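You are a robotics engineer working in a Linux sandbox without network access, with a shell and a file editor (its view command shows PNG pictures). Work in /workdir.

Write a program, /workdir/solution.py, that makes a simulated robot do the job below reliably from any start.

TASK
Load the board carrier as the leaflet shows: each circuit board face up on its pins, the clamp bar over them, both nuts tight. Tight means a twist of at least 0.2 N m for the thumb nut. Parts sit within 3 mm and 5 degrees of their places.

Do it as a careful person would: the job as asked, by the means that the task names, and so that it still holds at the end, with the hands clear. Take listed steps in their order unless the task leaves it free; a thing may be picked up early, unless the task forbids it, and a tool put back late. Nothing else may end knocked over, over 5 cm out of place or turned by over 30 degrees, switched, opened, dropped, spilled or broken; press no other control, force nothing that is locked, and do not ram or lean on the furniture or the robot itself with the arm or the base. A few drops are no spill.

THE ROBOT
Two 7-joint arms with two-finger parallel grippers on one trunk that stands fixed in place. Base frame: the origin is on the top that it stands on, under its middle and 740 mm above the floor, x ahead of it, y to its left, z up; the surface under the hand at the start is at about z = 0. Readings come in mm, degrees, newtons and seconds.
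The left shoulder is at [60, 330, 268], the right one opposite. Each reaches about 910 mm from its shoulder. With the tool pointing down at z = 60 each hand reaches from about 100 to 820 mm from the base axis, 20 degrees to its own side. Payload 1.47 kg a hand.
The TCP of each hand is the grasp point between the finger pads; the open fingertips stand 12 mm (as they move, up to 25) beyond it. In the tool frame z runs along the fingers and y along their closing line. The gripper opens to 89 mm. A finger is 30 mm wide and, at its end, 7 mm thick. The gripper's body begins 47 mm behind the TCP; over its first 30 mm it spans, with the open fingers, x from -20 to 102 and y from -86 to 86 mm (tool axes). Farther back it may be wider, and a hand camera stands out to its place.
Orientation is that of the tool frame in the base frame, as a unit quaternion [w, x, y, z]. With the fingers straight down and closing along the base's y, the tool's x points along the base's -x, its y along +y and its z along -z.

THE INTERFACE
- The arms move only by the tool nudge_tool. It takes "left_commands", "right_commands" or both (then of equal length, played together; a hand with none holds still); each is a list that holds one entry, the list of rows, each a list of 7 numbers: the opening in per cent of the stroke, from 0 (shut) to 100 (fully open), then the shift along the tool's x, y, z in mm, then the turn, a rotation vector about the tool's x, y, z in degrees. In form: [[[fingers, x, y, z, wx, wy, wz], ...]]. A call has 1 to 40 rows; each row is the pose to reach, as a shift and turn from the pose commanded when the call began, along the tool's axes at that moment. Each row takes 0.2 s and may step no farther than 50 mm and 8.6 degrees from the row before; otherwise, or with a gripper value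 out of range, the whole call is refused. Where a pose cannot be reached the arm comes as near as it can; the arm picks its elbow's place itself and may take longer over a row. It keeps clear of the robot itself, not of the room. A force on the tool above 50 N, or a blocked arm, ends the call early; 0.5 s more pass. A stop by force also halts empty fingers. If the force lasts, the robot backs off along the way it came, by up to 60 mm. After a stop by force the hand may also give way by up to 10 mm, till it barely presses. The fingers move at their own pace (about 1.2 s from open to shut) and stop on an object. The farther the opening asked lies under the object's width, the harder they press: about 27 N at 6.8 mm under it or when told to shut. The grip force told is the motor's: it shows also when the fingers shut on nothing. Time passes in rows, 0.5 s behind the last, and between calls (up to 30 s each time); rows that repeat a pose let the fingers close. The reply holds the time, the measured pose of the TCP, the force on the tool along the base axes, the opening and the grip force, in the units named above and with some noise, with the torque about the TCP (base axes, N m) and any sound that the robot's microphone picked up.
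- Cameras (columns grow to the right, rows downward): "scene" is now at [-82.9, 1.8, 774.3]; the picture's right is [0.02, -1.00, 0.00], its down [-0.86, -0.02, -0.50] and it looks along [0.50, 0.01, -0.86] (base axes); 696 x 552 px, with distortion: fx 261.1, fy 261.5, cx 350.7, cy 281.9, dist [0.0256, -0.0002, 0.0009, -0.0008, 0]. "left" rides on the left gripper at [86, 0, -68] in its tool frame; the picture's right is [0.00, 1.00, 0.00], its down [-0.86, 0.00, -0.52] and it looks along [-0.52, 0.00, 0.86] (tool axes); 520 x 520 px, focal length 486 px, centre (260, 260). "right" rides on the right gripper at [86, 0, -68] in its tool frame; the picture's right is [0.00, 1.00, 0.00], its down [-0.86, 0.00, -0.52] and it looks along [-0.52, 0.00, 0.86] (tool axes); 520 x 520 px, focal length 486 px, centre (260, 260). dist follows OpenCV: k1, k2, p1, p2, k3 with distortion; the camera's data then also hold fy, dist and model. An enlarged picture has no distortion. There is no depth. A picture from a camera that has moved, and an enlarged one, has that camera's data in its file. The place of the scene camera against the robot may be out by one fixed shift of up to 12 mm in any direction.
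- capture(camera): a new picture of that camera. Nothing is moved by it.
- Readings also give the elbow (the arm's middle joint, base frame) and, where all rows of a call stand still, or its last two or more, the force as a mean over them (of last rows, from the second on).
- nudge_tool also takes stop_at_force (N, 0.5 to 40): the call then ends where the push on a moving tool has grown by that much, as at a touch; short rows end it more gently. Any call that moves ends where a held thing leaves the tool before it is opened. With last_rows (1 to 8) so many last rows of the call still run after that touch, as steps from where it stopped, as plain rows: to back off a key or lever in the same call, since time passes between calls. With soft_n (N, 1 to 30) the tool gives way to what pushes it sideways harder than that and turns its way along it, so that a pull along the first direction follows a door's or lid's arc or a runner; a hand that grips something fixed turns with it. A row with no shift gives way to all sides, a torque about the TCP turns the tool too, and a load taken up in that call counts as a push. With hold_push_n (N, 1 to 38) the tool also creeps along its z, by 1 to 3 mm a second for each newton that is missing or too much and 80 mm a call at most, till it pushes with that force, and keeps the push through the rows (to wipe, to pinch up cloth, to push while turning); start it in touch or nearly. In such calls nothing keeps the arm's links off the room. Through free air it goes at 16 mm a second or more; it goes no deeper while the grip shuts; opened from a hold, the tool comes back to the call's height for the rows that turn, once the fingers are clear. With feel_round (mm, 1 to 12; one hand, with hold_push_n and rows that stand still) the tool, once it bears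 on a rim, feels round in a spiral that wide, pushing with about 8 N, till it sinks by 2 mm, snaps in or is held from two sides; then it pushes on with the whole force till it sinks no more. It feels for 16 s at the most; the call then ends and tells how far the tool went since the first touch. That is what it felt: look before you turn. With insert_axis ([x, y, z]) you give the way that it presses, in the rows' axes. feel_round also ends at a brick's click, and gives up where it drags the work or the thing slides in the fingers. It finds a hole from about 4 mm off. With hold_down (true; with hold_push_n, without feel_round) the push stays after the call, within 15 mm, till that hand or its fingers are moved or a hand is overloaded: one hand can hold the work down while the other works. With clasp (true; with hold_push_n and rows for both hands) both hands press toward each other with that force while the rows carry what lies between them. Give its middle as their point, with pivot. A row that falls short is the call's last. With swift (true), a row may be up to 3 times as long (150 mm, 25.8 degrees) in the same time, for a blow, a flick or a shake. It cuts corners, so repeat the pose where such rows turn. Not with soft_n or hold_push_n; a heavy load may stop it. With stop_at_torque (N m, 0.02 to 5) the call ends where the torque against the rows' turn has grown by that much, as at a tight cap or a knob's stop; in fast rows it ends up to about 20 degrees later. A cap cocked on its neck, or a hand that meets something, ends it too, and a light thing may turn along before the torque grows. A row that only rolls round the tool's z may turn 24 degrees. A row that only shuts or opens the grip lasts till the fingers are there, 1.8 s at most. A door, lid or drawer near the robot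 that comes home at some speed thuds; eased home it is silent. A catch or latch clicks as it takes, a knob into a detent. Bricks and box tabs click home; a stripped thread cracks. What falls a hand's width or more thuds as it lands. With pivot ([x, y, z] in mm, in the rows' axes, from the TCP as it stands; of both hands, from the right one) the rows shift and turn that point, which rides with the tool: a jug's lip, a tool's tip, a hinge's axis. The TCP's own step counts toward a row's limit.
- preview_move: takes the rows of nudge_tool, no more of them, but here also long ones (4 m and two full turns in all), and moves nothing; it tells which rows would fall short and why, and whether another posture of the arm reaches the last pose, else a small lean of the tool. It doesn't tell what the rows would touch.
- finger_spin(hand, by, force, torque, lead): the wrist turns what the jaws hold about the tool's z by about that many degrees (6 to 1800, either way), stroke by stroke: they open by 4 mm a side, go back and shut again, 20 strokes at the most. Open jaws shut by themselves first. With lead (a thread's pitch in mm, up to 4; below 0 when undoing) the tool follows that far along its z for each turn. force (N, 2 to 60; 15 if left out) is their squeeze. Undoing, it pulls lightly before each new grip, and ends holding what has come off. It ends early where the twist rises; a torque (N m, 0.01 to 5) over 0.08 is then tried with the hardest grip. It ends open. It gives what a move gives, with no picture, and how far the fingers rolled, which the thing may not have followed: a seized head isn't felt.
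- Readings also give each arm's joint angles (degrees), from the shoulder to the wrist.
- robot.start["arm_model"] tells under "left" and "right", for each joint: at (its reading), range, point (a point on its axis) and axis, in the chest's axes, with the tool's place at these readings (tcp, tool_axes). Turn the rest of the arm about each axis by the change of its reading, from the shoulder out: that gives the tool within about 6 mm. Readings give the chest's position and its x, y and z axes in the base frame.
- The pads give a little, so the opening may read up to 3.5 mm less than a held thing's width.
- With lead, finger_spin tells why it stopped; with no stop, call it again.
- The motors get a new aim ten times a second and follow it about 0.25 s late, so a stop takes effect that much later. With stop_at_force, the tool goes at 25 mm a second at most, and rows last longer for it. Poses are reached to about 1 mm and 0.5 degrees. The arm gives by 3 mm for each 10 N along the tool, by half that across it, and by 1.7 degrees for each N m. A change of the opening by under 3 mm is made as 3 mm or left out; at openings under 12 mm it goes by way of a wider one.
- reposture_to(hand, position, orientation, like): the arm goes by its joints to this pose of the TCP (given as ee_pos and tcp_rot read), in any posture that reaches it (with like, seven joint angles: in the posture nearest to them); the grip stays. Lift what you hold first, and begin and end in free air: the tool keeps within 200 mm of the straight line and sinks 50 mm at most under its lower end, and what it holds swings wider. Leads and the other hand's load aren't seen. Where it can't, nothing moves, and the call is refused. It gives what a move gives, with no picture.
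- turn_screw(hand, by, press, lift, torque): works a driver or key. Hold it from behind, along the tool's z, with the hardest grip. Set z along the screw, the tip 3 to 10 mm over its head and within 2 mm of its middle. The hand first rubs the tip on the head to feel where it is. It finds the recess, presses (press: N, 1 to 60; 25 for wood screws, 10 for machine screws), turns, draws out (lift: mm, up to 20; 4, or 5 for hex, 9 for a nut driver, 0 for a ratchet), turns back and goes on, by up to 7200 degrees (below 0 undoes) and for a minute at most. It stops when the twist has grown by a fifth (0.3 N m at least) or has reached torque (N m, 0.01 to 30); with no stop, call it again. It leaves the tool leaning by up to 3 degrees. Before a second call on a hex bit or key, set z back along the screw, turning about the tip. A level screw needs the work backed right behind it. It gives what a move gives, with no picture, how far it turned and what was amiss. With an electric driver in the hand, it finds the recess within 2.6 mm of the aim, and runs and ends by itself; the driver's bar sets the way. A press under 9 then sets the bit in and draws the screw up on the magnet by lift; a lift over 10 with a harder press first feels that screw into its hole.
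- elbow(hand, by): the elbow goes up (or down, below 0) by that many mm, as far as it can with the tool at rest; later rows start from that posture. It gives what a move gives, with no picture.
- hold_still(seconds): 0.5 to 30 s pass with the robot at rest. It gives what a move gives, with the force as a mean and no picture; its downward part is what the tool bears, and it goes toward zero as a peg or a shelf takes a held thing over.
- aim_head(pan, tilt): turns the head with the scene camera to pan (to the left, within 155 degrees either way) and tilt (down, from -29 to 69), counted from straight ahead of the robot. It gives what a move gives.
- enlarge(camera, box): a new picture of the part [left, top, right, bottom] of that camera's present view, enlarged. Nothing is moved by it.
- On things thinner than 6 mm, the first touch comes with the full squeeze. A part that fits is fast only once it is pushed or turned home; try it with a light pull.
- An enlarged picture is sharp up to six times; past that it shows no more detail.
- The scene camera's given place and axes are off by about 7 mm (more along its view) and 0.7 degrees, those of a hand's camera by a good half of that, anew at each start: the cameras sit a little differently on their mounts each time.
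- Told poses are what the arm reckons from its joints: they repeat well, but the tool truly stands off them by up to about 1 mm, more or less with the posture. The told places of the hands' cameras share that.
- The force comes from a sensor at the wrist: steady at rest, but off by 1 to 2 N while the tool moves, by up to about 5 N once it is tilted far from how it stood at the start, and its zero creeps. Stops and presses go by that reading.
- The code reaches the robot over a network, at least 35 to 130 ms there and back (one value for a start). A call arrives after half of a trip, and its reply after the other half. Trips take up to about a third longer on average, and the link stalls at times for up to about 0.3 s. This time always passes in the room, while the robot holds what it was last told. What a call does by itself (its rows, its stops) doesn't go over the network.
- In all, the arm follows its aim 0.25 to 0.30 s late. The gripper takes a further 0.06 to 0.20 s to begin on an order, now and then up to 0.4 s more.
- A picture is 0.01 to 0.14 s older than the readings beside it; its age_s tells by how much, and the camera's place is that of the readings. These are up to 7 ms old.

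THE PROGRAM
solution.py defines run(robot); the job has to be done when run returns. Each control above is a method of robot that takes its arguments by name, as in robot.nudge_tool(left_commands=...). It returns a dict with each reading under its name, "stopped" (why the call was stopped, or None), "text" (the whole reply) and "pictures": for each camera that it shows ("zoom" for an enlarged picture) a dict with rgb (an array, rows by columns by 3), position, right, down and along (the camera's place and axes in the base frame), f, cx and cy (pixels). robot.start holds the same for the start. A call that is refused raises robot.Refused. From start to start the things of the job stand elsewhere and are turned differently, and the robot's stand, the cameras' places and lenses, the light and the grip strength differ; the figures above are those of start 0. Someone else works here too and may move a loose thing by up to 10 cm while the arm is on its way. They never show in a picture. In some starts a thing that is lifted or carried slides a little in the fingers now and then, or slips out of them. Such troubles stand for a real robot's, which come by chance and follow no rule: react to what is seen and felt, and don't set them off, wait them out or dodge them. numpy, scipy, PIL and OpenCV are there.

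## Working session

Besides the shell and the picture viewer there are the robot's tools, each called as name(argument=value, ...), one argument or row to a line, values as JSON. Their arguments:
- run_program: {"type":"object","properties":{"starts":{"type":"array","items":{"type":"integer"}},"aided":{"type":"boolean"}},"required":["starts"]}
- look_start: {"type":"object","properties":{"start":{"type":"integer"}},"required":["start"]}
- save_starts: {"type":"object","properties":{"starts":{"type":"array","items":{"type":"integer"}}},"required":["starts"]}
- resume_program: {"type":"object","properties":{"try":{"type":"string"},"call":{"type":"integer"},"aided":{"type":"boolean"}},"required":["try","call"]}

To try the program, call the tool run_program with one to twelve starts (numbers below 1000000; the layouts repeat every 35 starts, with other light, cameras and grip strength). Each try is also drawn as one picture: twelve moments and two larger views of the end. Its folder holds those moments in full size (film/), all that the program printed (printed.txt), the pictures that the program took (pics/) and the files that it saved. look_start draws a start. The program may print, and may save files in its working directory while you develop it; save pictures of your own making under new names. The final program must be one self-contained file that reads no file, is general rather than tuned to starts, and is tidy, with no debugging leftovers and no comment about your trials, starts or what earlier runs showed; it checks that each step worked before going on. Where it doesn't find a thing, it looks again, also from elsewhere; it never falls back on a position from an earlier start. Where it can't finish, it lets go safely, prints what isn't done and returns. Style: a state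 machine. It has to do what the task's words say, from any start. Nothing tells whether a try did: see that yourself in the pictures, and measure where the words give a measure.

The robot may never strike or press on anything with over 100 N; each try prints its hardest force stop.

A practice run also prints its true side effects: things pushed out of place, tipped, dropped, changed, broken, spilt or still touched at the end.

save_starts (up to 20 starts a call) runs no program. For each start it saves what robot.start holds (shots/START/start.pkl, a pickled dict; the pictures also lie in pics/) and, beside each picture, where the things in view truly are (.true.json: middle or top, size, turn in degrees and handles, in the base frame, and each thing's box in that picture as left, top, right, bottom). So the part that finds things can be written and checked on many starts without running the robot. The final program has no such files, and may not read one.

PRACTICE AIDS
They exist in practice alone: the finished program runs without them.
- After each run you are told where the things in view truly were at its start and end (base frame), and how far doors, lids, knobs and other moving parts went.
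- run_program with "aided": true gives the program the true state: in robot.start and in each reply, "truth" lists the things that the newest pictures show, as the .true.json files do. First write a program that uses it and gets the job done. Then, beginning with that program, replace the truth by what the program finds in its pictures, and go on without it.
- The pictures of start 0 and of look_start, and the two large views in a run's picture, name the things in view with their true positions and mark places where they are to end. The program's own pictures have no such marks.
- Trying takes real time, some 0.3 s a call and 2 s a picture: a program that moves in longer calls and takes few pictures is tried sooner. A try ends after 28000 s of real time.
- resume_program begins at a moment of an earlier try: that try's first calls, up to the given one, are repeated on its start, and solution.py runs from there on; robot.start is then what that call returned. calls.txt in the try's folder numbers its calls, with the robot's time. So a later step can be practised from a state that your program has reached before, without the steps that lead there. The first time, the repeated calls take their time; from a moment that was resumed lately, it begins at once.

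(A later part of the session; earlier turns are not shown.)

```bash
cd /workdir; cat dev/p3.py; cat dev/dbg.py
```

```text
# ---------------------------------------------------------------- the arms and the room

PARKED = np.array([70.0, 0.0, -60.0, 75.0, 0.0, 105.0, 0.0])
STROKE = 89.0
LEAST_ROOM = 6.0
ROLL_LIMIT = 155.0


class Setback(Exception):
    """A step didn't work."""


def tip_reach(opening):
    """How far the fingertips stand beyond the TCP."""
    return float(np.interp(opening, [0, 27, 34, 41, 50, 58, 67, 89],
                           [24.2, 25.0, 24.6, 24.1, 22.7, 21.3, 19.4, 12.3]))


def spins(axis, angles):
    return Rotation.from_rotvec(np.outer(angles, axis), degrees=True).as_matrix()


def times(matrices, vectors):
    return np.einsum('...ij,...j->...i', matrices, vectors)


class Chain:
    """The kinematics of an arm, for many postures at once."""

    def __init__(self, model, chest):
        self.range = np.array(model['range'], float)
        self.points = np.array(model['point'], float) + chest
        self.axes = np.array([axis / np.linalg.norm(axis) for axis in np.array(model['axis'], float)])
        self.tool = np.eye(4)
        self.tool[:3, :3], self.tool[:3, 3] = np.transpose(model['tool_axes']), model['tcp'] + chest
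        self.tool, self.points, self.axes = (a[0] for a in self.forward(-np.array([model['at']])))
        self.signs = np.sign(self.axes[np.arange(7), [2, 1, 2, 1, 2, 1, 2]])

    def forward(self, postures):
        """The tool's poses, and a point on each joint's axis and that axis."""
        frames, points, axes = np.tile(np.eye(4), (len(postures), 1, 1)), [], []
        for axis, point, angles in zip(self.axes, self.points, postures.T):
            points.append(frames[:, :3, :3] @ point + frames[:, :3, 3])
            axes.append(frames[:, :3, :3] @ axis)
            link = np.tile(np.eye(4), (len(postures), 1, 1))
            link[:, :3, :3] = spins(axis, angles)
            link[:, :3, 3] = point - link[:, :3, :3] @ point
            frames = frames @ link
        return frames @ self.tool, np.stack(points, 1), np.stack(axes, 1)

    def postures(self, pose):
        """The postures that reach a pose, by stepping through the last joint's range."""
        y_axis, z_axis = np.eye(3)[1:]
        shoulder, elbow, wrist, flange = self.points[[0, 3, 4, 6]]
        upper, fore = shoulder - elbow, wrist - elbow
        last = np.arange(-156.0, 157.0, 2.0)
        hand = pose @ inverse(self.tool)
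        link = hand[:3, :3] @ spins(self.axes[6], -last)
        span = times(link.transpose(0, 2, 1), shoulder - carry(hand, flange)) - (wrist - flange)
        cosine = (upper @ upper + fore @ fore - np.sum(span ** 2, 1)) / (
            2 * np.linalg.norm(upper) * np.linalg.norm(fore))
        bend = np.degrees(np.arctan2(upper[0], upper[2]) - np.arctan2(fore[0], fore[2])
                          - np.arccos(np.clip(cosine, -1, 1))) % 360
        folded = spins(y_axis, -bend) @ upper - fore
        sine = -span[:, 1] / (folded[:, 0] + 1e-9)
        roll = np.degrees(np.arcsin(np.clip(sine, -1, 1)))
        rolled = times(spins(z_axis, -roll), folded)
        pitch = wrap(np.degrees(np.arctan2(rolled[:, 0], rolled[:, 2]) - np.arctan2(span[:, 0], span[:, 2])))
        arm = link @ (spins(y_axis, bend) @ spins(z_axis, roll) @ spins(y_axis, pitch)).transpose(0, 2, 1)
        found = np.vstack([np.c_[
            np.degrees(np.arctan2(side * arm[:, 1, 2], side * arm[:, 0, 2])),
            side * np.degrees(np.arccos(np.clip(arm[:, 2, 2], -1, 1))),
            np.degrees(np.arctan2(side * arm[:, 2, 1], -side * arm[:, 2, 0])),
            bend, roll, pitch, last * self.signs[6]] * self.signs for side in (1, -1)])
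        inside = np.all((found > self.range[:, 0] + 8) & (found < self.range[:, 1] - 8), axis=1)
        return found[inside & np.tile((np.abs(cosine) < 0.97) & (np.abs(sine) < 0.9), 2)]


def gaps(balls, others):
    """For each set of balls (x, y, z, radius), its least distance from the others."""
    offsets = balls[..., :, None, :3] - others[..., None, :, :3]
    distances = np.sqrt(np.einsum('...i,...i->...', offsets, offsets))
    return (distances - balls[..., :, None, 3] - others[..., None, :, 3]).min(axis=(-1, -2))


class Room:
    """What the arms must keep off: the cabinet, the back wall, the leaflet and the head's post."""
    POST = np.array([(0, 0, 20, 54), (0, 0, 60, 45), (-40, 0, 100, 30), (-80, 0, 105, 35), (-110, 0, 774, 100)]
                    + [(x, y, 97, 12) for x in (10, 28, 45, 62) for y in (-15, 15)]
                    + [(22 - z / 4, 0, z, 26) for z in range(125, 700, 40)], float)

    def __init__(self):
        self.cabinet, self.leaflet, self.carrier, self.pan = 480.0, None, None, 3.0

    def post(self, pan):
        """Balls round the post, which turns with the head."""
        return np.c_[carry(pose_at(yaw=pan), self.POST[:, :3]), self.POST[:, 3]]

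    def clearance(self, balls):
        places, radii = balls[..., :3], balls[..., 3]
        distance = np.minimum(self.cabinet - places[..., 1], BENCH_FAR - places[..., 0])
        if self.leaflet is not None:
            face = carry(inverse(self.leaflet), places)
            behind = carry(inverse(level(self.leaflet, 0)), places)[..., 1] - LEAFLET_DEEP
            off = np.maximum.reduce([face[..., 2], behind, places[..., 2] - LEAFLET_TALL])
            beside = np.abs(face[..., 0]) - LEAFLET_WIDE / 2
            distance = np.minimum(distance, np.hypot(np.maximum(off, 0), np.maximum(beside, 0)))
        return np.minimum((distance - radii).min(axis=-1), gaps(balls, self.post(self.pan)))

    def headroom(self, balls):
        """How high each set of balls stays over the carrier and the lower things round it."""
        tops = STUD_TOP
        if self.carrier is not None:
            beside = np.abs(carry(inverse(self.carrier), balls[..., :3])[..., :2]) - np.divide(CARRIER_SIZE, 2)
            tops = np.where(beside.max(axis=-1) < balls[..., 3], STUD_TOP, NUT_TALL)
        return (balls[..., 2] - balls[..., 3] - tops).min(axis=-1)


@dataclass
class Plan:
    cost: float
    posture: np.ndarray


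class Rig:
    """The robot, with its newest readings."""

    def __init__(self, robot):
        self.robot, self.readings, self.room = robot, robot.start, Room()
        self.arms = {side: Arm(self, side) for side in ('left', 'right')}

    def call(self, control, **arguments):
        try:
            reply = getattr(self.robot, control)(**arguments)
        except self.robot.Refused as refusal:
            raise Setback(f'{control} was refused: {refusal}') from refusal
        if 'left_ee_pos' in reply:
            self.readings = reply
        return reply

    def picture(self, camera, box=None):
        if box is None:
            return self.call('capture', camera=camera)['pictures'][camera]
        return self.call('enlarge', camera=camera, box=[int(b) for b in box])['pictures']['zoom']


class Arm:
    """One arm with its gripper and its camera."""

    def __init__(self, rig, side):
        self.rig, self.side, self.out = rig, side, 1 if side == 'left' else -1
        self.chain = Chain(rig.readings['arm_model'][side], np.array(rig.readings['chest position']))
        self.fingers, self.aim = 100.0, self.pose   # as last commanded
        self.base = pose_at(*self.chain.points[0, :2])
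        self.mount = np.eye(4)          # the camera's mounting error
        self.load = np.zeros((0, 4))    # balls round what is held, in the tool's frame

    def reading(self, name):
        return np.array(self.rig.readings[f'{self.side}_{name}'], float)

    @property
    def other(self):
        return self.rig.arms['right' if self.side == 'left' else 'left']

    @property
    def posture(self):
        return self.reading('joint angles')

    @property
    def opening(self):
        return float(self.reading('opening'))

    @property
    def pose(self):
        pose = np.eye(4)
        pose[:3, :3] = Rotation.from_quat(np.roll(self.reading('tcp_rot'), -1)).as_matrix()
        pose[:3, 3] = self.reading('ee_pos')
        return pose

    def body(self, postures, opening, load):
        """The tool's poses, and balls round the arm's trunk end, its middle, the hand and the fingers."""
        tools, points, axes = self.chain.forward(np.atleast_2d(postures))
        shoulder, top, elbow, wrist = (points[:, i] for i in (1, 2, 3, 4))
        plate, housing, cuff = (self.out * d * axes[:, i] for i, d in ((1, -75), (3, 78), (5, 68)))
        upper, fore = top - shoulder, axes[:, 4] * -self.out

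        def on_arm(*pairs):
            return np.stack([np.c_[place, np.full(len(place), radius)] for place, radius in pairs], 1)

        def on_tool(*groups):
            balls = np.vstack(groups)
            places = balls[:, :3] @ tools[:, :3, :3].transpose(0, 2, 1) + tools[:, None, :3, 3]
            return np.concatenate([places, np.broadcast_to(balls[:, 3:], (*places.shape[:2], 1))], -1)

        trunk = on_arm(*[(shoulder - (0, 0, down), 74) for down in (0, 60, 120, 180, 240)],
                       *[(shoulder + plate + t * upper, 58) for t in (0, 0.22, 0.44)],
                       *[(shoulder + t * upper, 50) for t in (0.55, 0.78)])
        middle = on_arm((top, 50), (elbow, 52), (elbow + housing, 62),
                        ((elbow + housing + wrist - 240 * fore) / 2, 55),
                        *[(wrist - back * fore, 46) for back in (0, 130, 190, 250)],
                        (wrist + cuff, 46), (wrist + 0.8 * cuff - 70 * fore, 40))
        finger, knuckle = opening / 2 + 6, 40 + 0.3 * opening
        hand = on_tool([(0, s * knuckle, -62, 20) for s in (-1, 1)], [(3, s * 25, -75, 32) for s in (-1, 1)],
                       [(0, s * 16, -120, 38) for s in (-1, 1)], [(90, 0, -72, 26), (55, 0, -105, 16)],
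                       [(0, 0, -168, 42), (0, -55, -162, 14), (0, 0, -210, 45), (0, 0, -250, 45)])
        fingers = on_tool([(x, s * finger, z, 12) for s in (-1, 1) for x in (-7, 7) for z in (12, -8)],
                          [(0, s * (finger + 3), -28, 19) for s in (-1, 1)], load)
        return tools, trunk, middle, hand, fingers

    def balls(self, posture):
        return np.vstack([group[0] for group in self.body(posture, self.opening, self.load)[1:]])

    def clearance(self, postures, opening, load, other_posture):
        """The least room that each posture leaves, and the tool's poses."""
        tools, trunk, middle, hand, fingers = self.body(postures, opening, load)
        high, end = np.concatenate([middle, hand], 1), np.concatenate([hand, fingers], 1)
        moving = np.concatenate([trunk[:, 5:], middle, end], 1)
        return np.minimum.reduce([
            self.rig.room.clearance(moving), gaps(end, trunk), gaps(moving, self.other.balls(other_posture)),
            2 * self.rig.room.headroom(high)]), tools

    def options(self, pose, opening, load):
        """The postures that reach a pose while the other arm is parked, and what each costs."""
        postures = self.chain.postures(pose)
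        if not len(postures):
            return postures, np.zeros(0)
        room, _ = self.clearance(postures, opening, load, PARKED)
        beyond = np.maximum(np.abs(postures[:, [0, 2, 3, 6]]) - (120, 100, 164, 125), 0) / (20, 20, 5, 20)
        cost = (postures[:, 4] / 30) ** 2 + (np.maximum(50 - room, 0) / 14) ** 2 + (beyond ** 2).sum(axis=1)
        return postures, np.where(room > LEAST_ROOM, cost, np.inf)

    def plan(self, poses, opening, load=np.zeros((0, 4)), near=None):
        """The best posture for the first pose from which the others are in easy reach, or None."""
        first, cost = self.options(poses[0], opening, load)
        weights = np.array([0.2, 1, 0.2, 1, 2, 1, 0.0])
        for pose in poses[1:]:
            postures, more = self.options(pose, opening, load)
            if not len(first) or not len(postures):
                return None
            changes = np.abs(first[:, None] - postures) @ weights
            cost = cost + more[changes.argmin(axis=1)] + (np.maximum(changes.min(axis=1) - 40, 0) / 10) ** 2
        if not np.isfinite(cost).any():
            return None
        change = np.abs(first - (self.posture if near is None else near))
        best = np.argmin(cost / len(poses) + change[:, :3].sum(axis=1) / 150)
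        return Plan(float(cost[best] / len(poses)), first[best])

    def way_cost(self, postures):
        """What a way through these postures costs; infinite if it isn't clear."""
        path = np.vstack([np.linspace(a, b, int(np.abs(b - a).max() / 4) + 3)
                          for a, b in zip(postures, postures[1:])])
        room, tools = self.clearance(path, self.opening, self.load, self.other.posture)
        heights = tools[:, 2, 3]
        if room.min() < min(LEAST_ROOM, room[0] - 1) or heights.min() < min(heights[0], heights[-1]) - 5:
            return np.inf
        rise = heights.max() - max(heights[0], heights[-1]) if len(self.load) else 0
        return len(postures) + (max(min(35, room[0], room[-1]) - room.min(), 0) / 8) ** 2 + rise / 20

    def stop_off(self, posture, pull, height):
        """A posture like this one, with the tool at a height and drawn toward the open middle."""
        pose = self.chain.forward(posture[None])[0][0]
        pose[:2, 3] += pull * ((350, 60 * self.out) - pose[:2, 3])
        pose[2, 3] = height
        postures, cost = self.options(pose, self.opening, self.load)
        if not np.isfinite(cost).any():
            return posture
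        return postures[np.argmin(cost + np.abs(postures - posture).sum(axis=1) / 25)]

    def route(self, goal):
        """The postures by which to get to the goal."""
        start = self.posture
        if self.way_cost([start, goal]) < 3:
            return [goal]
        ends = self.chain.forward(np.array([start, goal]))[0][:, 2, 3]
        ways = [[goal]]
        for shares in ([0.5], [0.3, 0.7], [0.05, 0.5, 0.95]):
            ways += [[self.stop_off(start + t * (goal - start), pull, np.interp(t, (0, 1), ends) + lift)
                      for t in shares] + [goal] for pull in (0, 0.3, 0.7) for lift in (5, 60, 180)]
            costs = [self.way_cost([start] + way) for way in ways]
            if min(costs) < len(shares) + 5:
                break
        if not np.isfinite(min(costs)):
            raise Setback(f'the {self.side} arm has no clear way')
        return ways[int(np.argmin(costs))]

    def reposture(self, posture):
        """Go by the joints to a posture. If that is refused, come down on it from above, or go in two legs."""
        pose = self.chain.forward(posture[None])[0][0]
        orientation = np.roll(Rotation.from_matrix(pose[:3, :3]).as_quat(), 1).tolist()
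        for lift in (0, 15, 35, 70):
            try:
                reply = self.rig.call('reposture_to', hand=self.side, orientation=orientation,
                                      position=raised(pose, lift)[:3, 3].tolist(), like=posture.tolist())
            except Setback as refusal:
                dbg('print', 'refused', self.posture, posture, lift, refusal)
                continue
            dbg('go', self, posture, pose, reply)
            self.aim = self.pose if reply['stopped'] else raised(pose, lift)
            if reply['stopped']:
                raise Setback(f'the {self.side} arm was stopped: {reply["stopped"]}')
            if lift:
                self.glide(pose)
            return
        if np.abs(posture - self.posture).max() < 30:
            raise Setback(f'the {self.side} arm finds no way')
        self.reposture((self.posture + posture) / 2)
        self.reposture(posture)

    def go(self, goal):
        for posture in self.route(goal):
            self.reposture(posture)

    def park(self):
        parked = self.chain.forward(PARKED[None])[0][0]
        if np.abs(self.pose - parked).max() > 20 or np.abs(self.posture - PARKED)[3:].max() > 10:
            self.go(PARKED)

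    def travel(self, plan):
        """Make way with the other arm and go to a planned posture."""
        self.other.park()
        self.go(plan.posture)
        reply = self.rig.call('hold_still', seconds=0.5)
        dbg('move', self, self.aim, reply)

    def nudge(self, steps, **options):
        rows = [[self.fingers, *map(float, step)] for step in steps]
        return self.rig.call('nudge_tool', **{f'{self.side}_commands': [rows]}, **options)

    def move(self, target, pace=20.0, **options):
        """Go straight to a pose nearby, `pace` mm a row. Gives why it stopped short, or None."""
        start = self.aim
        step = as_step(inverse(start) @ target)
        count = int(np.clip(np.ceil(max(np.linalg.norm(step[:3]) / pace, np.linalg.norm(step[3:]) / 6)), 1, 38))
        reply = self.nudge(np.outer([*np.arange(1, count + 1) / count, 1], step), **options)
        dbg('move', self, target, reply)
        self.aim = target
        if reply['stopped']:
            share = step[:3] @ (inverse(start) @ self.pose)[:3, 3] / max(step[:3] @ step[:3], 1e-6)
            self.aim = start @ stepped(np.eye(4), np.clip(share, 0, 1) * step)
        if np.linalg.norm(self.aim[:3, 3] - self.pose[:3, 3]) > 3:
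            self.aim = self.pose
        return reply['stopped']

    def glide(self, target, pace=20.0):
        """Go straight to a pose nearby through free air."""
        stopped = self.move(target, pace)
        if stopped or np.linalg.norm(self.pose[:3, 3] - target[:3, 3]) > 6:
            raise Setback(f'the {self.side} hand fell short: {stopped}')

    def rise(self, height):
        """Go straight up to a height."""
        if self.aim[2, 3] < height - 1:
            self.glide(raised(self.aim, height - self.aim[2, 3]))

    def free_roll(self, sense, opening, posture):
        """How far the hand can roll about its z from a posture: clockwise for 1, back for -1."""
        angles = np.arange(0.0, 2 * ROLL_LIMIT, 5)
        postures = posture - np.outer(angles, np.eye(7)[6]) * self.out * sense
        room, _ = self.clearance(postures, opening, self.load[:0], PARKED)
        free = (room > min(LEAST_ROOM, room[0] - 0.2)) & (-self.out * sense * postures[:, 6] <= ROLL_LIMIT)
        return float(angles[np.argmin(np.r_[free[1:], False])])

    def roll(self, angle, pitch=0.0, **options):
        """Roll about the tool's z, following a thread. Gives the angle gone, and why it stopped short."""
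        count, wrist = int(np.ceil(abs(angle) / 24)), self.posture[6]
        shares = [*np.arange(1, count + 1) / count, 1, 1]
        reply = self.nudge(np.outer(shares, [0, 0, pitch * angle / 360, 0, 0, angle]), **options)
        if reply['stopped']:
            roughly = self.out * (wrist - self.posture[6])
            angle = roughly + wrap(yaw_of(inverse(self.aim) @ self.pose) - roughly)
        self.aim = self.aim @ pose_at(z=pitch * angle / 360, yaw=angle)
        dbg('roll', self, angle, reply)
        return angle, reply['stopped']

    def set_opening(self, opening):
        self.fingers = float(np.clip(opening / STROKE * 100, 0, 100))
        reply = self.nudge(np.zeros((3, 6)))
        dbg('grip', self, opening, reply)

    def look(self):
        """A view of the hand's camera, without the fingers."""
        view = View(self.rig.picture(self.side), self.mount)
        inner, tip = self.opening / 2 - 0.5, tip_reach(self.opening) + 2
        for side in (-1, 1):
            view.hide(carry(self.pose, [(x, side * (inner + y), z) for x in (-17, 17) for y, z in (
                (0, tip), (10, tip), (17, tip - 14), (22, -20), (0, -20))]))
        dbg('view', self.side, view)
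        return view


# dev only
import pickle as _pickle
_n, _cands = [0], []
np.set_printoptions(precision=2, suppress=True, linewidth=200)
_log = open('log.txt', 'w')
def _p(*a):
    print(*a, file=_log, flush=True)
_print = print
def print(*a, **k):
    if not k:
        _print(*a, file=_log, flush=True)
    _print(*a, **k)
def dbg(what, *a):
    if what == 'print':
        _p('  ', *a)
    elif what == 'state':
        _p('STATE', a[0].name, a[1].part.name if a[1].part else '', 't=%.0f' % a[1].rig.readings['clock'], 'call', getattr(a[1].rig, '_calls', 0))
        if not hasattr(a[1].rig, '_calls'):
            rig = a[1].rig; rig._calls = 0; old = rig.call
            def call(control, **k):
                r = old(control, **k); rig._calls += 1
                if (r.get('stopped') and 'changed by as much' not in r['stopped']) or 'sound' in r.get('text', '').lower() or 'heard' in r.get('text', '').lower():
                    _p('   TEXT', control, [l for l in r['text'].split('\n') if not l.startswith(('left_', 'right_', 'chest', 'head', 'clock', 'left joints', 'right joints'))])
                return r
            rig.call = call
        try:
            j = a[1]
            _pickle.dump({k: v for k, v in j.__dict__.items() if k not in ('rig', 'scene', 'arm', 'arms', 'boards', 'bar', 'nuts')} | dict(grip=j.grip and dict(j.grip.__dict__),
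                readings={k: v for k, v in j.rig.readings.items() if k not in ('pictures', 'truth')}, state=a[0].name, arm=j.arm and j.arm.side, room=j.rig.room.__dict__,
                arms={s: {k: v for k, v in m.__dict__.items() if k not in ("rig", "chain")} for s, m in j.rig.arms.items()},
                model={s: m.chain.__dict__ for s, m in j.rig.arms.items()},
                parts=[dict(p.__dict__) for p in j.parts], part=j.part and [p is j.part for p in j.parts].index(True)),
                open('job%03d.pkl' % j.rig._calls, 'wb'))
        except Exception as e:
            _p('no dump', e)
    elif what == 'go':
        arm, q, pose, r = a
        _p('   go', arm.side, pose[:3, 3].round(), 'q', q.round(), 'dq', np.abs(arm.posture - q).max().round(1), 'err', as_step(inverse(pose) @ arm.pose), r['stopped'] or '')
    elif what == 'move':
        arm, t, r = a
        _p('   move', t[:3, 3].round(1), 'err', np.r_[arm.pose[:3, 3] - t[:3, 3], as_step(inverse(t) @ arm.pose)[3:]], 'F', arm.reading('ft_force'), 'T', arm.reading('ft_torque'), 'o', arm.opening, (r['stopped'] or '')[:70], '' if r['stopped'] or np.linalg.norm(arm.pose[:3, 3] - t[:3, 3]) < 4 else [l for l in r['text'].split('\n') if not l.startswith(('left_', 'right_', 'chest', 'head', 'clock', 'left joints', 'right joints'))])
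    elif what == 'roll':
        arm, ang, r = a
        _p('   roll %.0f' % ang, arm.pose[:3, 3], 'tilt %.2f' % tilt_of(arm.pose), 'o', arm.opening, arm.reading('grip_force'), 'F', arm.reading('ft_force'), 'T', arm.reading('ft_torque'), 'q', arm.posture.round(), (r['stopped'] or '')[:120])
    elif what == 'grip':
        arm, o, r = a
        _p('   grip', o, '->', arm.opening, arm.reading('grip_force'), 'F', arm.reading('ft_force'), r['stopped'] or '')
    elif what == 'view':
        _n[0] += 1
        v = a[1]; v.name = 'v%03d_%s' % (_n[0], a[0])
        _pickle.dump(dict(picture=v.picture, camera=v.camera, clear=np.packbits(v.clear)), open(v.name + '.pkl', 'wb'))
    elif what == 'candidate':
        _cands.append(a)
    elif what == 'sightings':
        _p('   cands', a[0].name, [(f.replace(' ', '_'), *np.round(s.pose[:3, 3]).astype(int).tolist(), round(tilt_of(s.pose)), round(float(s.score), 2), round(float(m), 2)) for f, s, m in sorted((x for x in _cands if x[1].seen > 0.45), key=lambda x: HANDLING[x[0]].handicap - x[2])[:4]]); _cands.clear()
    elif what == 'fit':
        name, shape, s, v = a
        if s is None: return
        _p('   fit', name, v.name, s.pose[:3, 3], 'yaw %.2f tilt %.2f score %.2f seen %.2f' % (yaw_of(s.pose), tilt_of(s.pose), s.score, s.seen))
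        im = np.asarray(v.picture['rgb']).copy(); im[v.clear == 0] = im[v.clear == 0] // 2 + np.array([0, 30, 60], np.uint8)
        im = cv2.resize(im, None, fx=1.5, fy=1.5)
        pts, _, off, found = v.match(shape, s.pose, 0.7)
        for p, o, f in zip(v.project(pts), off, found):
            cv2.circle(im, tuple(int(x) for x in ((p + 0.5) * 1.5 - 0.5) * 8), 10, (0, 255, 0) if f and abs(o) < 1.5 else (0, 120, 255), -1, cv2.LINE_AA, 3)
        cv2.imwrite('%s_%s.jpg' % (v.name, name), im[..., ::-1])
_view_init = View.__init__
def _init(self, picture, *a, **k):
    _view_init(self, picture, *a, **k); self.picture = picture; self.name = 'v'
View.__init__ = _init
```

```bash
cd /workdir; sed -n 1,420p dev/p4.py
```

```text
# ---------------------------------------------------------------- the job

@dataclass
class Handling:
    """How a part that lies in a certain way is found and taken."""
    tops: tuple             # heights at which its top may be found, the usual one first
    lying: tuple            # the spread of a fit when it lies free
    good: float             # the score from which it is believed to be seen
    fair: float             # and from which it is believed to be still there
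    yaws: dict              # of the hand against the part, and what each costs
    depth: float            # of the fingertips under its top
    floor: float            # the deepest that the corner of a leaning fingertip may go
    least: float            # the least bite that holds it
    leans: tuple = (0, 15, -15, 28, -28)    # of the hand, the best first; above 0 its camera rises
    shifts: tuple = (0,)    # of the fingertips from its middle, along the tool's x
    aside: float = 0.0      # how far along the tool's x the camera looks at it from
    entry: float = 0.0      # how far over its seat it meets the pins or studs
    gripped: tuple = ANYHOW     # the spread of a fit when it is held in the usual grip
    flip: tuple = ()        # if it lies the wrong way: the turn of the hand from upright that tips it over
    handicap: float = 0.0   # by how much it must outscore the other ways of lying


BAR_TOP = PAD_TOP + BOARD_THICK + BAR_THICK
BOARD = Handling((REST_TOP + BOARD_THICK, BOARD_THICK, PIN_TOP), ANYHOW, 0.7, 0.55,
                 {90: 0, -90: 0, 0: 3, 180: 3}, 7.5, 10, 1, shifts=(0, 8, -8, 16, -16),
                 entry=PIN_TOP - PAD_TOP, gripped=(0.7, 20, 8, 12, 4, 1.5))
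BAR = Handling((BAR_THICK, BAR_TOP), (20, 20, 8, 0.1, 3, 20), 0.78, 0.7, {0: 0, 180: 0}, 9, 9, 2, aside=110,
               entry=STUD_TOP - BAR_TOP + BAR_THICK, gripped=(0.01, 20, 8, 0.1, 12, 20))
NUT = Handling((NUT_TALL, NUT_TALL + BAR_TOP), (20, 20, 8, 0.1, 0.1, 20), 0.62, 0.52,
               dict.fromkeys(range(0, 360, 30), 0), 11.5, 15, 3, entry=STUD_TOP - BAR_TOP)
FALLEN_NUT = replace(NUT, good=0.72, fair=0.55, leans=(-28, -15, 0, 15), flip=(0, 62, 0))
LYING_NUT = replace(FALLEN_NUT, tops=(2 * HEAD_RADIUS, 42, 60), lying=(20, 20, 8, 0.1, 0.1, 40),
                    yaws={0: 0}, depth=24, floor=26, least=15, shifts=(3,))
HANDLING = {
    **dict.fromkeys(BOARD_SIZES, BOARD),
    **{f'{kind} overturned': replace(BOARD, good=0.88, fair=0.6, leans=(-28, -22), flip=(0, 80, 0), handicap=0.35)
       for kind in BOARD_SIZES},
    'bar': BAR,
    'bar askew': replace(BAR, tops=(20, 40), lying=(20, 20, 8, 5, 3, 20), good=0.7, fair=0.55, flip=(0, 0, 0),
                         handicap=0.05),
    'bar on its side': replace(BAR, tops=(28, 55), depth=12, floor=12, least=4, leans=(0,), flip=(40, 0, 0)),
    'nut': NUT,
    'nut overturned': replace(FALLEN_NUT, depth=16.5, floor=18, least=10),
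    'nut on its side': LYING_NUT,
    'nut leaning': replace(LYING_NUT, flip=(0, 38, 0), handicap=0.05)}
NUT_SHADE = 0.42            # a nut's dark side is no brighter than this share of what is round it
LOOK_HEIGHT = 60.0
SAFE_HEIGHT = 110.0
PLAY = 9.0                  # by how much the fingers open wider than the part, and are told to shut narrower
# Points in a finger, from its opening of PLAY to its grip: across it, outward, and from its tip.
FINGER = np.array([(x, y, z) for x in range(-15, 16, 3) for y in (1, 6, 11.5, 18.5) for z in range(0, -31, -5)
                   if y < 12 or z <= -10])
SEATED = 2.8                # how far over its seat a part may stop
FEELS = [(0, 0, 0), (0, 0.7, 0), (0, -0.7, 0), (0.7, 0, 0), (-0.7, 0, 0), (0, 0, 0.3), (0, 0, -0.3),
         (1.6, 0, 0), (-1.6, 0, 0), (0, 1.6, 0), (0, -1.6, 0)]     # shifts and turns to try where it catches
PITCH = 1.0
SNUG, FIRM, TIGHT = 0.1, 0.23, 0.45     # N m
PATIENCE = 12               # setbacks in a row
MOST_TRIES = 30             # of going for one part
MOST_TIME = 2000.0


@dataclass
class Grip:
    way: tuple          # the hand's yaw, lean and shift
    pose: np.ndarray    # of the tool, in the part's frame
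    width: float
    endwise: bool       # a board is held by its ends
    grounded: bool      # the fingertips meet something before their full depth
    cost: float


@dataclass(eq=False)
class Part:
    name: str
    kind: str
    seat: np.ndarray            # in the carrier's frame
    side: int = 0               # where it waits: 1 on the left, -1 on the right
    home: np.ndarray = None     # where it was first seen
    place: np.ndarray = None    # where it was last known to be
    form: str = None            # its kind, and how it lies there unless that is the right way up
    seen: bool = False
    done: bool = False
    tight: bool = False

    @property
    def shape(self):
        return SHAPES[self.form or self.kind]

    @property
    def handling(self):
        return HANDLING[self.form or self.kind]

    def note(self, place, form):
        self.place, self.form, self.seen = place, form, True
        self.home = place if self.home is None else self.home

    def grip(self, way, ground):
        """The grip with the hand at this yaw, lean and shift, as deep as the ground lets the fingers go."""
        (yaw, lean, shift), handling = way, self.handling
        width, length = self.shape.size[:2][::1 if yaw % 180 == 90 else -1]
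        facing = pose_at(yaw=yaw) @ FINGERS_DOWN
        depth = min(handling.depth, handling.floor - 15 * abs(np.sin(np.radians(lean))))
        tips = pose_at(shift, 0, depth) @ turned([0, lean, 0])
        fingers = np.vstack([(FINGER + (0, width / 2, 0)) * (1, side, 1) for side in (-1, 1)])
        lift = max(ground.depths(carry(self.place @ facing @ tips, fingers)).max() / self.place[2, 2], 0)
        tips = raised(tips, -lift)

        # A fingertip's corner catches a low edge; its rounded end rides up over it.
        along, _, under = carry(tips, np.linspace((-15, 0, 0), (15, 0, 0), 31)).T
        beside = np.abs(along) < (length / 2 - 2 if self.shape.period else 4)
        bite = under[beside].max(initial=0) - (0 if lean and beside[under.argmax()] else 2)
        cost = np.inf
        if bite >= handling.least:
            cost = (handling.yaws[yaw] + abs(lean - handling.leans[0]) / 4 + abs(shift) / 40
                    + 12 / (1 + bite - handling.least) ** 2 + (along[beside & (under > 0)].mean() / 10) ** 2)
        return Grip(way, facing @ tips @ pose_at(z=-tip_reach(width)), width, handling.yaws[yaw] > 0, lift > 0, cost)

    def load(self, in_hand):
        """Balls round the part, in the tool's frame."""
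        wide, long, _ = self.shape.size
        places = np.unique([(t * max(wide - long, 0) / 2, 0, -5) for t in np.linspace(-1, 1, 9)], axis=0)
        return np.c_[carry(in_hand, places), np.full(len(places), np.hypot(min(wide, long), long) / 2)]

    def alike(self, pose):
        """This pose, and the others in which the part looks the same."""
        return [pose @ pose_at(yaw=yaw) for yaw in np.arange(0, 360, self.shape.period or 30)]

    def off(self, pose, other):
        """By how many mm and degrees two poses of the part differ."""
        step = min((as_step(inverse(other) @ each) for each in self.alike(pose)), key=lambda s: abs(s[5]))
        return np.linalg.norm(step[:3]), np.linalg.norm(step[3:] if self.shape.period else step[3:5])


def visit(pose, aside):
    """The tool's poses for work at a pose: where it looks from, the pose itself, and its way out."""
    return [pose @ pose_at(aside, 0, -LOOK_HEIGHT), pose, pose @ pose_at(z=-LOOK_HEIGHT)]


class State(Enum):
    SURVEY = auto()
    CALIBRATE = auto()
    LOCATE = auto()
    CHOOSE = auto()
    REVIEW = auto()
    HUNT = auto()
    APPROACH = auto()
    GRASP = auto()
    CARRY = auto()
    INSERT = auto()
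    STAGE = auto()
    TURN_OVER = auto()
    WIND = auto()
    VERIFY = auto()
    RECOVER = auto()
    PUT_BACK = auto()
    FINISH = auto()


class Job:
    """The state machine. Each state is the method of its name, and gives the next state."""

    def __init__(self, robot):
        self.rig = Rig(robot)
        self.arms = list(self.rig.arms.values())
        self.parts = [Part(f'{kind} board on pad {index + 1}', kind, pad_seat(index), side)
                      for index, (kind, _, _, side) in enumerate(PADS)]
        self.parts += [Part('clamp bar', 'bar', BAR_SEAT), Part('first nut', 'nut', nut_seat(-1)),
                       Part('second nut', 'nut', nut_seat(1))]
        self.boards, self.bar, self.nuts = self.parts[:-3], self.parts[-3], self.parts[-2:]
        self.part = self.arm = self.grip = self.in_hand = self.carrier = self.scene_error = None
        self.scene, self.reviewed = [], False
        self.misses = []        # kinds and places where a close look found no such part
        self.unsearched = []    # spots that the hunt for the part has yet to look at
        self.tried = []         # the ways in which the part has been gone for, and where
        self.setbacks = 0
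        self.free_twist = 0.0   # what the torque sensor reads with open fingers

    def run(self, state=State.SURVEY):
        while state is not State.FINISH and self.rig.readings['clock'] < MOST_TIME:
            dbg('state', state, self)
            try:
                state = getattr(self, state.name.lower())()
            except Setback as setback:
                print(f'{state.name.lower()}: {setback}')
                self.setbacks += 1
                state = State.RECOVER if self.setbacks <= PATIENCE else State.FINISH
        dbg('state', State.FINISH, self)
        self.finish()

    def seat(self, part):
        return self.carrier @ part.seat

    def carrier_shape(self):
        return carrier_shape([i for i, board in enumerate(self.boards) if board.done])

    def ground(self):
        """What the fingers may meet besides the part: the carrier, the rests and the other parts."""
        boxes = [(self.carrier, CARRIER_SIZE)] + [(level(self.seat(nut), STUD_TOP), (6, 6)) for nut in self.nuts]
        for board in self.boards:
            size, pad = np.array(BOARD_SIZES[board.kind]), level(self.seat(board), PAD_TOP)
            boxes += [(pad, size - PAD_INSET)]
            boxes += [(pad @ pose_at(*hole, PIN_TOP - PAD_TOP), (6, 6)) for hole in board_holes(*size)]
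            if board.home is not None:
                boxes += [(level(board.home, REST_PLATE), REST_CELL),
                          (level(board.home, REST_TOP), size - REST_INSET)]
        return Ground(boxes + [(part.place, part.shape.size[:2]) for part in self.parts
                               if part is not self.part and part.home is not None])

    # ------------------------------------------------------------ finding

    def photograph(self):
        """The scene camera's whole view, and the bench in three enlarged pieces."""
        whole = View(self.rig.picture('scene'))
        views = [whole]
        for y in (-330, 40, 410):
            pixels = whole.project(np.array([(x, y + dy, 0) for x in (60, 700) for dy in (-210, 210)]))
            box = np.r_[np.maximum(pixels.min(0), 0), np.minimum(pixels.max(0), whole.clear.shape[::-1])]
            views.append(View(self.rig.picture('scene', box)))
        for view in views:
            view.camera = view.told @ (np.eye(4) if self.scene_error is None else self.scene_error)
            dbg('view', 'scene', view)
        return views

    def survey(self):
        """Clear the view and find the carrier."""
        calibrated, room, left = self.scene_error is not None, self.rig.room, self.rig.arms['left']
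        if not calibrated:
            room.cabinet = max(room.cabinet, (left.balls(left.posture) @ (0, 1, 0, 1)).max() + 15)
        for arm in self.arms:
            arm.park()
        if not calibrated:
            self.rig.call('aim_head', pan=room.pan, tilt=60 + 4 * (self.setbacks % 3))
        self.scene = self.photograph()
        shape, views = self.carrier_shape(), self.scene[1:]
        found = [fit(shape, self.carrier, views, RESTING, 6.0)] if calibrated else []
        if not found or found[0].score < 0.8:
            found += search(shape, views, (120, 560, -280, 380), PLATE_TOP, RESTING if calibrated else SCENE)
        best = max(found, key=lambda sighting: sighting.score, default=None)
        dbg('fit', 'carrier', shape, best, self.scene[2])
        if best is None or best.score < 0.65:
            raise Setback("the carrier isn't seen")
        self.carrier = level(best.pose, PLATE_TOP) if calibrated else best.pose
        if calibrated:
            return State.LOCATE
        return State.SURVEY if self.turn_post_away() else State.CALIBRATE

    def turn_post_away(self):
        """Choose another pan if the post's bracket would be in the way of turning a nut."""
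        room = self.rig.room
        studs = np.array([(*self.seat(nut)[:2, 3], 97, 0) for nut in self.nuts])
        pan = next((pan for pan in (room.pan, 20, -20, 35, -35) if gaps(studs, room.post(pan)) > 54), room.pan)
        changed, room.pan = pan != room.pan, pan
        return changed

    def map_room(self):
        room, edge = self.rig.room, find_bench_edge(self.scene[0])
        leaflet = find_leaflet(self.scene[0], (420, 640, -300, 320))
        room.cabinet = 480.0 if edge is None else edge
        room.leaflet = room.leaflet if leaflet is None else leaflet
        dbg('print', 'room', room.cabinet, room.leaflet is not None and as_step(level(room.leaflet, 0)))

    def calibrate(self):
        """Learn how the three cameras sit, from their views of the empty carrier."""
        self.map_room()
        seen, self.carrier = self.carrier, level(self.carrier, PLATE_TOP)
        for arm in self.arms[::-1]:
            self.arm = arm
            self.calibrate_hand()
        self.scene_error = inverse(self.scene[0].told) @ self.carrier @ inverse(seen) @ self.scene[0].camera
        dbg('print', 'scene error', as_step(self.scene_error))
        for view in self.scene:
            view.camera = view.told @ self.scene_error
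        self.map_room()
        self.rig.room.carrier = self.carrier
        for part in self.parts:
            part.place = pose_at(y=400 * part.side) @ self.seat(part)
        self.setbacks = 0
        return State.LOCATE

    def calibrate_hand(self):
        arm, plans = self.arm, []
        for yaw in range(0, 360, 20):
            pose = pose_at(*self.carrier[:2, 3], 165 + 10 * self.setbacks, yaw) @ FINGERS_DOWN @ pose_at(x=70)
            plans += filter(None, [arm.plan([pose], STROKE)])
        plans = sorted((plan for plan in plans if plan.cost < 4), key=lambda plan: plan.posture[6])
        if len(plans) < 5:
            raise Setback(f"the {arm.side} hand can't get round the carrier")
        shape, views, poses = self.carrier_shape(), [], []
        for index in np.linspace(0, len(plans) - 1, 4).round().astype(int):
            arm.travel(plans[index])
            view = arm.look()
            found = search(shape, [view], around(self.carrier, 50), PLATE_TOP, SCENE, 1,
                           yaw_of(self.carrier) + np.arange(-4, 5))
            if found and found[0].score > 0.75:
                views.append(view)
                poses.append(found[0].pose)
        if len(views) < 3:
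            raise Setback(f"the {arm.side} camera doesn't show the carrier")
        sighting, mount = calibrate(shape, PLATE_TOP, views, poses)
        dbg('fit', 'carrier', shape, sighting, views[0])
        dbg('print', 'mount', arm.side, as_step(mount))
        if sighting.score < 0.75:
            raise Setback(f"the {arm.side} camera can't be calibrated")
        arm.mount, self.carrier = mount, sighting.pose

    def bench(self):
        """The region in which the parts may lie."""
        cabinet = self.rig.room.cabinet
        return 70, 700, max(cabinet - BENCH_WIDE, -580), min(cabinet, 660)

    def leaflet_body(self):
        """The leaflet's corners, in a list that is empty if it wasn't found. Its pictures look like parts."""
        leaflet = self.rig.room.leaflet
        return [] if leaflet is None else [carry(leaflet, LEAFLET.corners() + (0, LEAFLET_LONG / 2, 0))]

    def locate(self):
        """Find the loose parts in the scene camera's views."""
        fitted = [carry(self.seat(part), part.shape.corners(3)) for part in self.parts if part.done]
        views = [view.without(self.leaflet_body() + fitted) for view in self.scene[1:]]
        loose = [part for part in self.parts if not part.done]
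        kinds = sorted({part.kind for part in loose})
        found = [(sighting, kind) for kind in kinds
                 for sighting in search(SHAPES[kind], views, self.bench(), HANDLING[kind].tops[0], RESTING, 6)]
        dbg('print', 'found', [(k[:3], *np.round(as_step(s.pose)[[0, 1, 5]]).astype(int).tolist(), round(float(s.score), 2)) for s, k in found if s.score > 0.8])
        known, poses = list(self.misses), {kind: [] for kind in kinds}
        for sighting, kind in sorted(found, key=lambda pair: -pair[0].score):
            rivals = [place for other, place in known if (other == 'bar') == (kind == 'bar')]
            if sighting.score > 0.85 and sighting.seen > 0.5 and all(apart(sighting.pose, r) > 24 for r in rivals):
                poses[kind].append(sighting.pose)
                known.append((kind, sighting.pose))
        for kind in kinds:
            parts = [part for part in loose if part.kind == kind]
            distances = np.array([[apart(part.place, pose) for pose in poses[kind]] for part in parts])
            pairs = dict(zip(*linear_sum_assignment(distances)))
            for index, part in enumerate(parts):
                part.seen = False
                if index in pairs:
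                    part.note(poses[kind][pairs[index]], kind)
        return State.CHOOSE

    def review(self):
        """Before the bar covers them, check that all the boards are still in their seats."""
        self.survey()
        for board in self.boards:
            sighting = fit(board.shape, self.seat(board), self.scene[1:], LEVEL, 4.0)
            dbg('print', 'review', board.name, sighting.score, sighting.seen, board.off(sighting.pose, self.seat(board)))
            board.done = sighting.score > 0.7 and board.off(sighting.pose, self.seat(board))[0] < 2.5
        self.reviewed = all(board.done for board in self.boards)
        return State.LOCATE

    def candidates(self, view, near, radius):
        """Sightings of the part, however it lies, within a radius of a pose; each with its form."""
        part = self.part
        family = self.nuts if part in self.nuts else self.boards if part in self.boards else []
        view = view.without(self.leaflet_body() + [carry(other.place, other.shape.corners(3)) for other in family
                                                   if other is not part and (other.done or other.seen)])
        for reach in (2.5, 9.0):
            yield fit(part.shape, part.place, [view], part.handling.lying, reach), part.form or part.kind
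        for form in (form for form in HANDLING if form.startswith(part.kind)):
            shape, spread = SHAPES[form], HANDLING[form].lying
            if part in self.boards:
                yield from ((fit(shape, pose, [view], spread), form) for pose in red_patches(shape, view))
            if part not in self.boards or form == part.kind:    # by its outline, a board's back looks like a pad
                yield from ((sighting, form) for top in HANDLING[form].tops
                            for sighting in search(shape, [view], around(near, radius), top, spread))

    def sight(self, view, near, radius):
        """Look for the part in a hand's view and note how it lies. Gives whether it is there."""
        part, ground, believed = self.part, self.ground(), []
        for sighting, form in self.candidates(view, near, radius):
            pose, handling = sighting.pose, HANDLING[form]
            depths = ground.depths(carry(pose, SHAPES[form].underside()))
            astray = max(-depths.max(), np.percentile(depths, 80))      # afloat, or sunk in the ground
            merit = sighting.score - 0.012 * max(astray - 2, 0) - 0.2 * (1 - sighting.seen) * (part is not self.bar)
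            if part in self.nuts and merit > handling.fair and sighting.seen > 0.45:
                merit -= max(view.shade(view.match(SHAPES[form], pose, 2.0)[0]) - NUT_SHADE, 0)
            expected = part.seen and form == part.form and max(part.off(pose, near)) < 5
            dbg('candidate', form, sighting, merit)
            if merit > (handling.fair if expected else handling.good) and sighting.seen > 0.45:
                believed.append((merit - handling.handicap, pose, form))
                if expected and believed[-1][0] > 0.95:
                    break
        dbg('sightings', view)
        if not believed:
            return False
        merit, pose, form = max(believed, key=itemgetter(0))
        if tilt_of(pose) < 3:
            top = next((top for top in HANDLING[form].tops if abs(top - pose[2, 3]) < 2), pose[2, 3])
            pose = level(fit(SHAPES[form], level(pose, top), [view], LEVEL, 1.8).pose, top)
        dbg('fit', form.replace(' ', '_'), SHAPES[form], Sighting(pose, merit, 1), view)
        part.note(pose, form)
        return True

    def hunt(self):
        """Look for the part with the hands' cameras: where it was from three sides, then all over the bench."""
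        _, _, right, left = self.bench()
        if not self.unsearched:
            spots = [pose_at(x, y) for x in (170, 370, 570) for y in np.linspace(right + 100, left - 100, 6)]
            self.unsearched = 3 * [self.part.place] + sorted(spots, key=lambda spot: apart(spot, self.part.place))
        while self.unsearched:
            spot, looks = self.unsearched.pop(0), []
            for arm, aside in product(self.arms, (0, 40, -40, 80, -80, 130, -130, 180)):
                heading = 120 * len(self.unsearched) + 50 * self.setbacks + aside
                plan = arm.plan([pose_at(*spot[:2, 3], 210, heading) @ FINGERS_DOWN @ pose_at(x=80)], STROKE)
                looks += [(plan.cost + apart(spot, arm.base) / 150 + abs(aside) / 20, plan, arm)] if plan else []
            if not looks:
                continue
            _, plan, self.arm = min(looks, key=itemgetter(0))
            self.arm.set_opening(STROKE)
            self.arm.travel(plan)
            if self.sight(self.arm.look(), spot, 150):
                self.misses = []
                return State.APPROACH
        raise Setback(f"the {self.part.name} isn't seen anywhere")

    def doubt(self, why):
        """Stop believing in the part's place."""
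```

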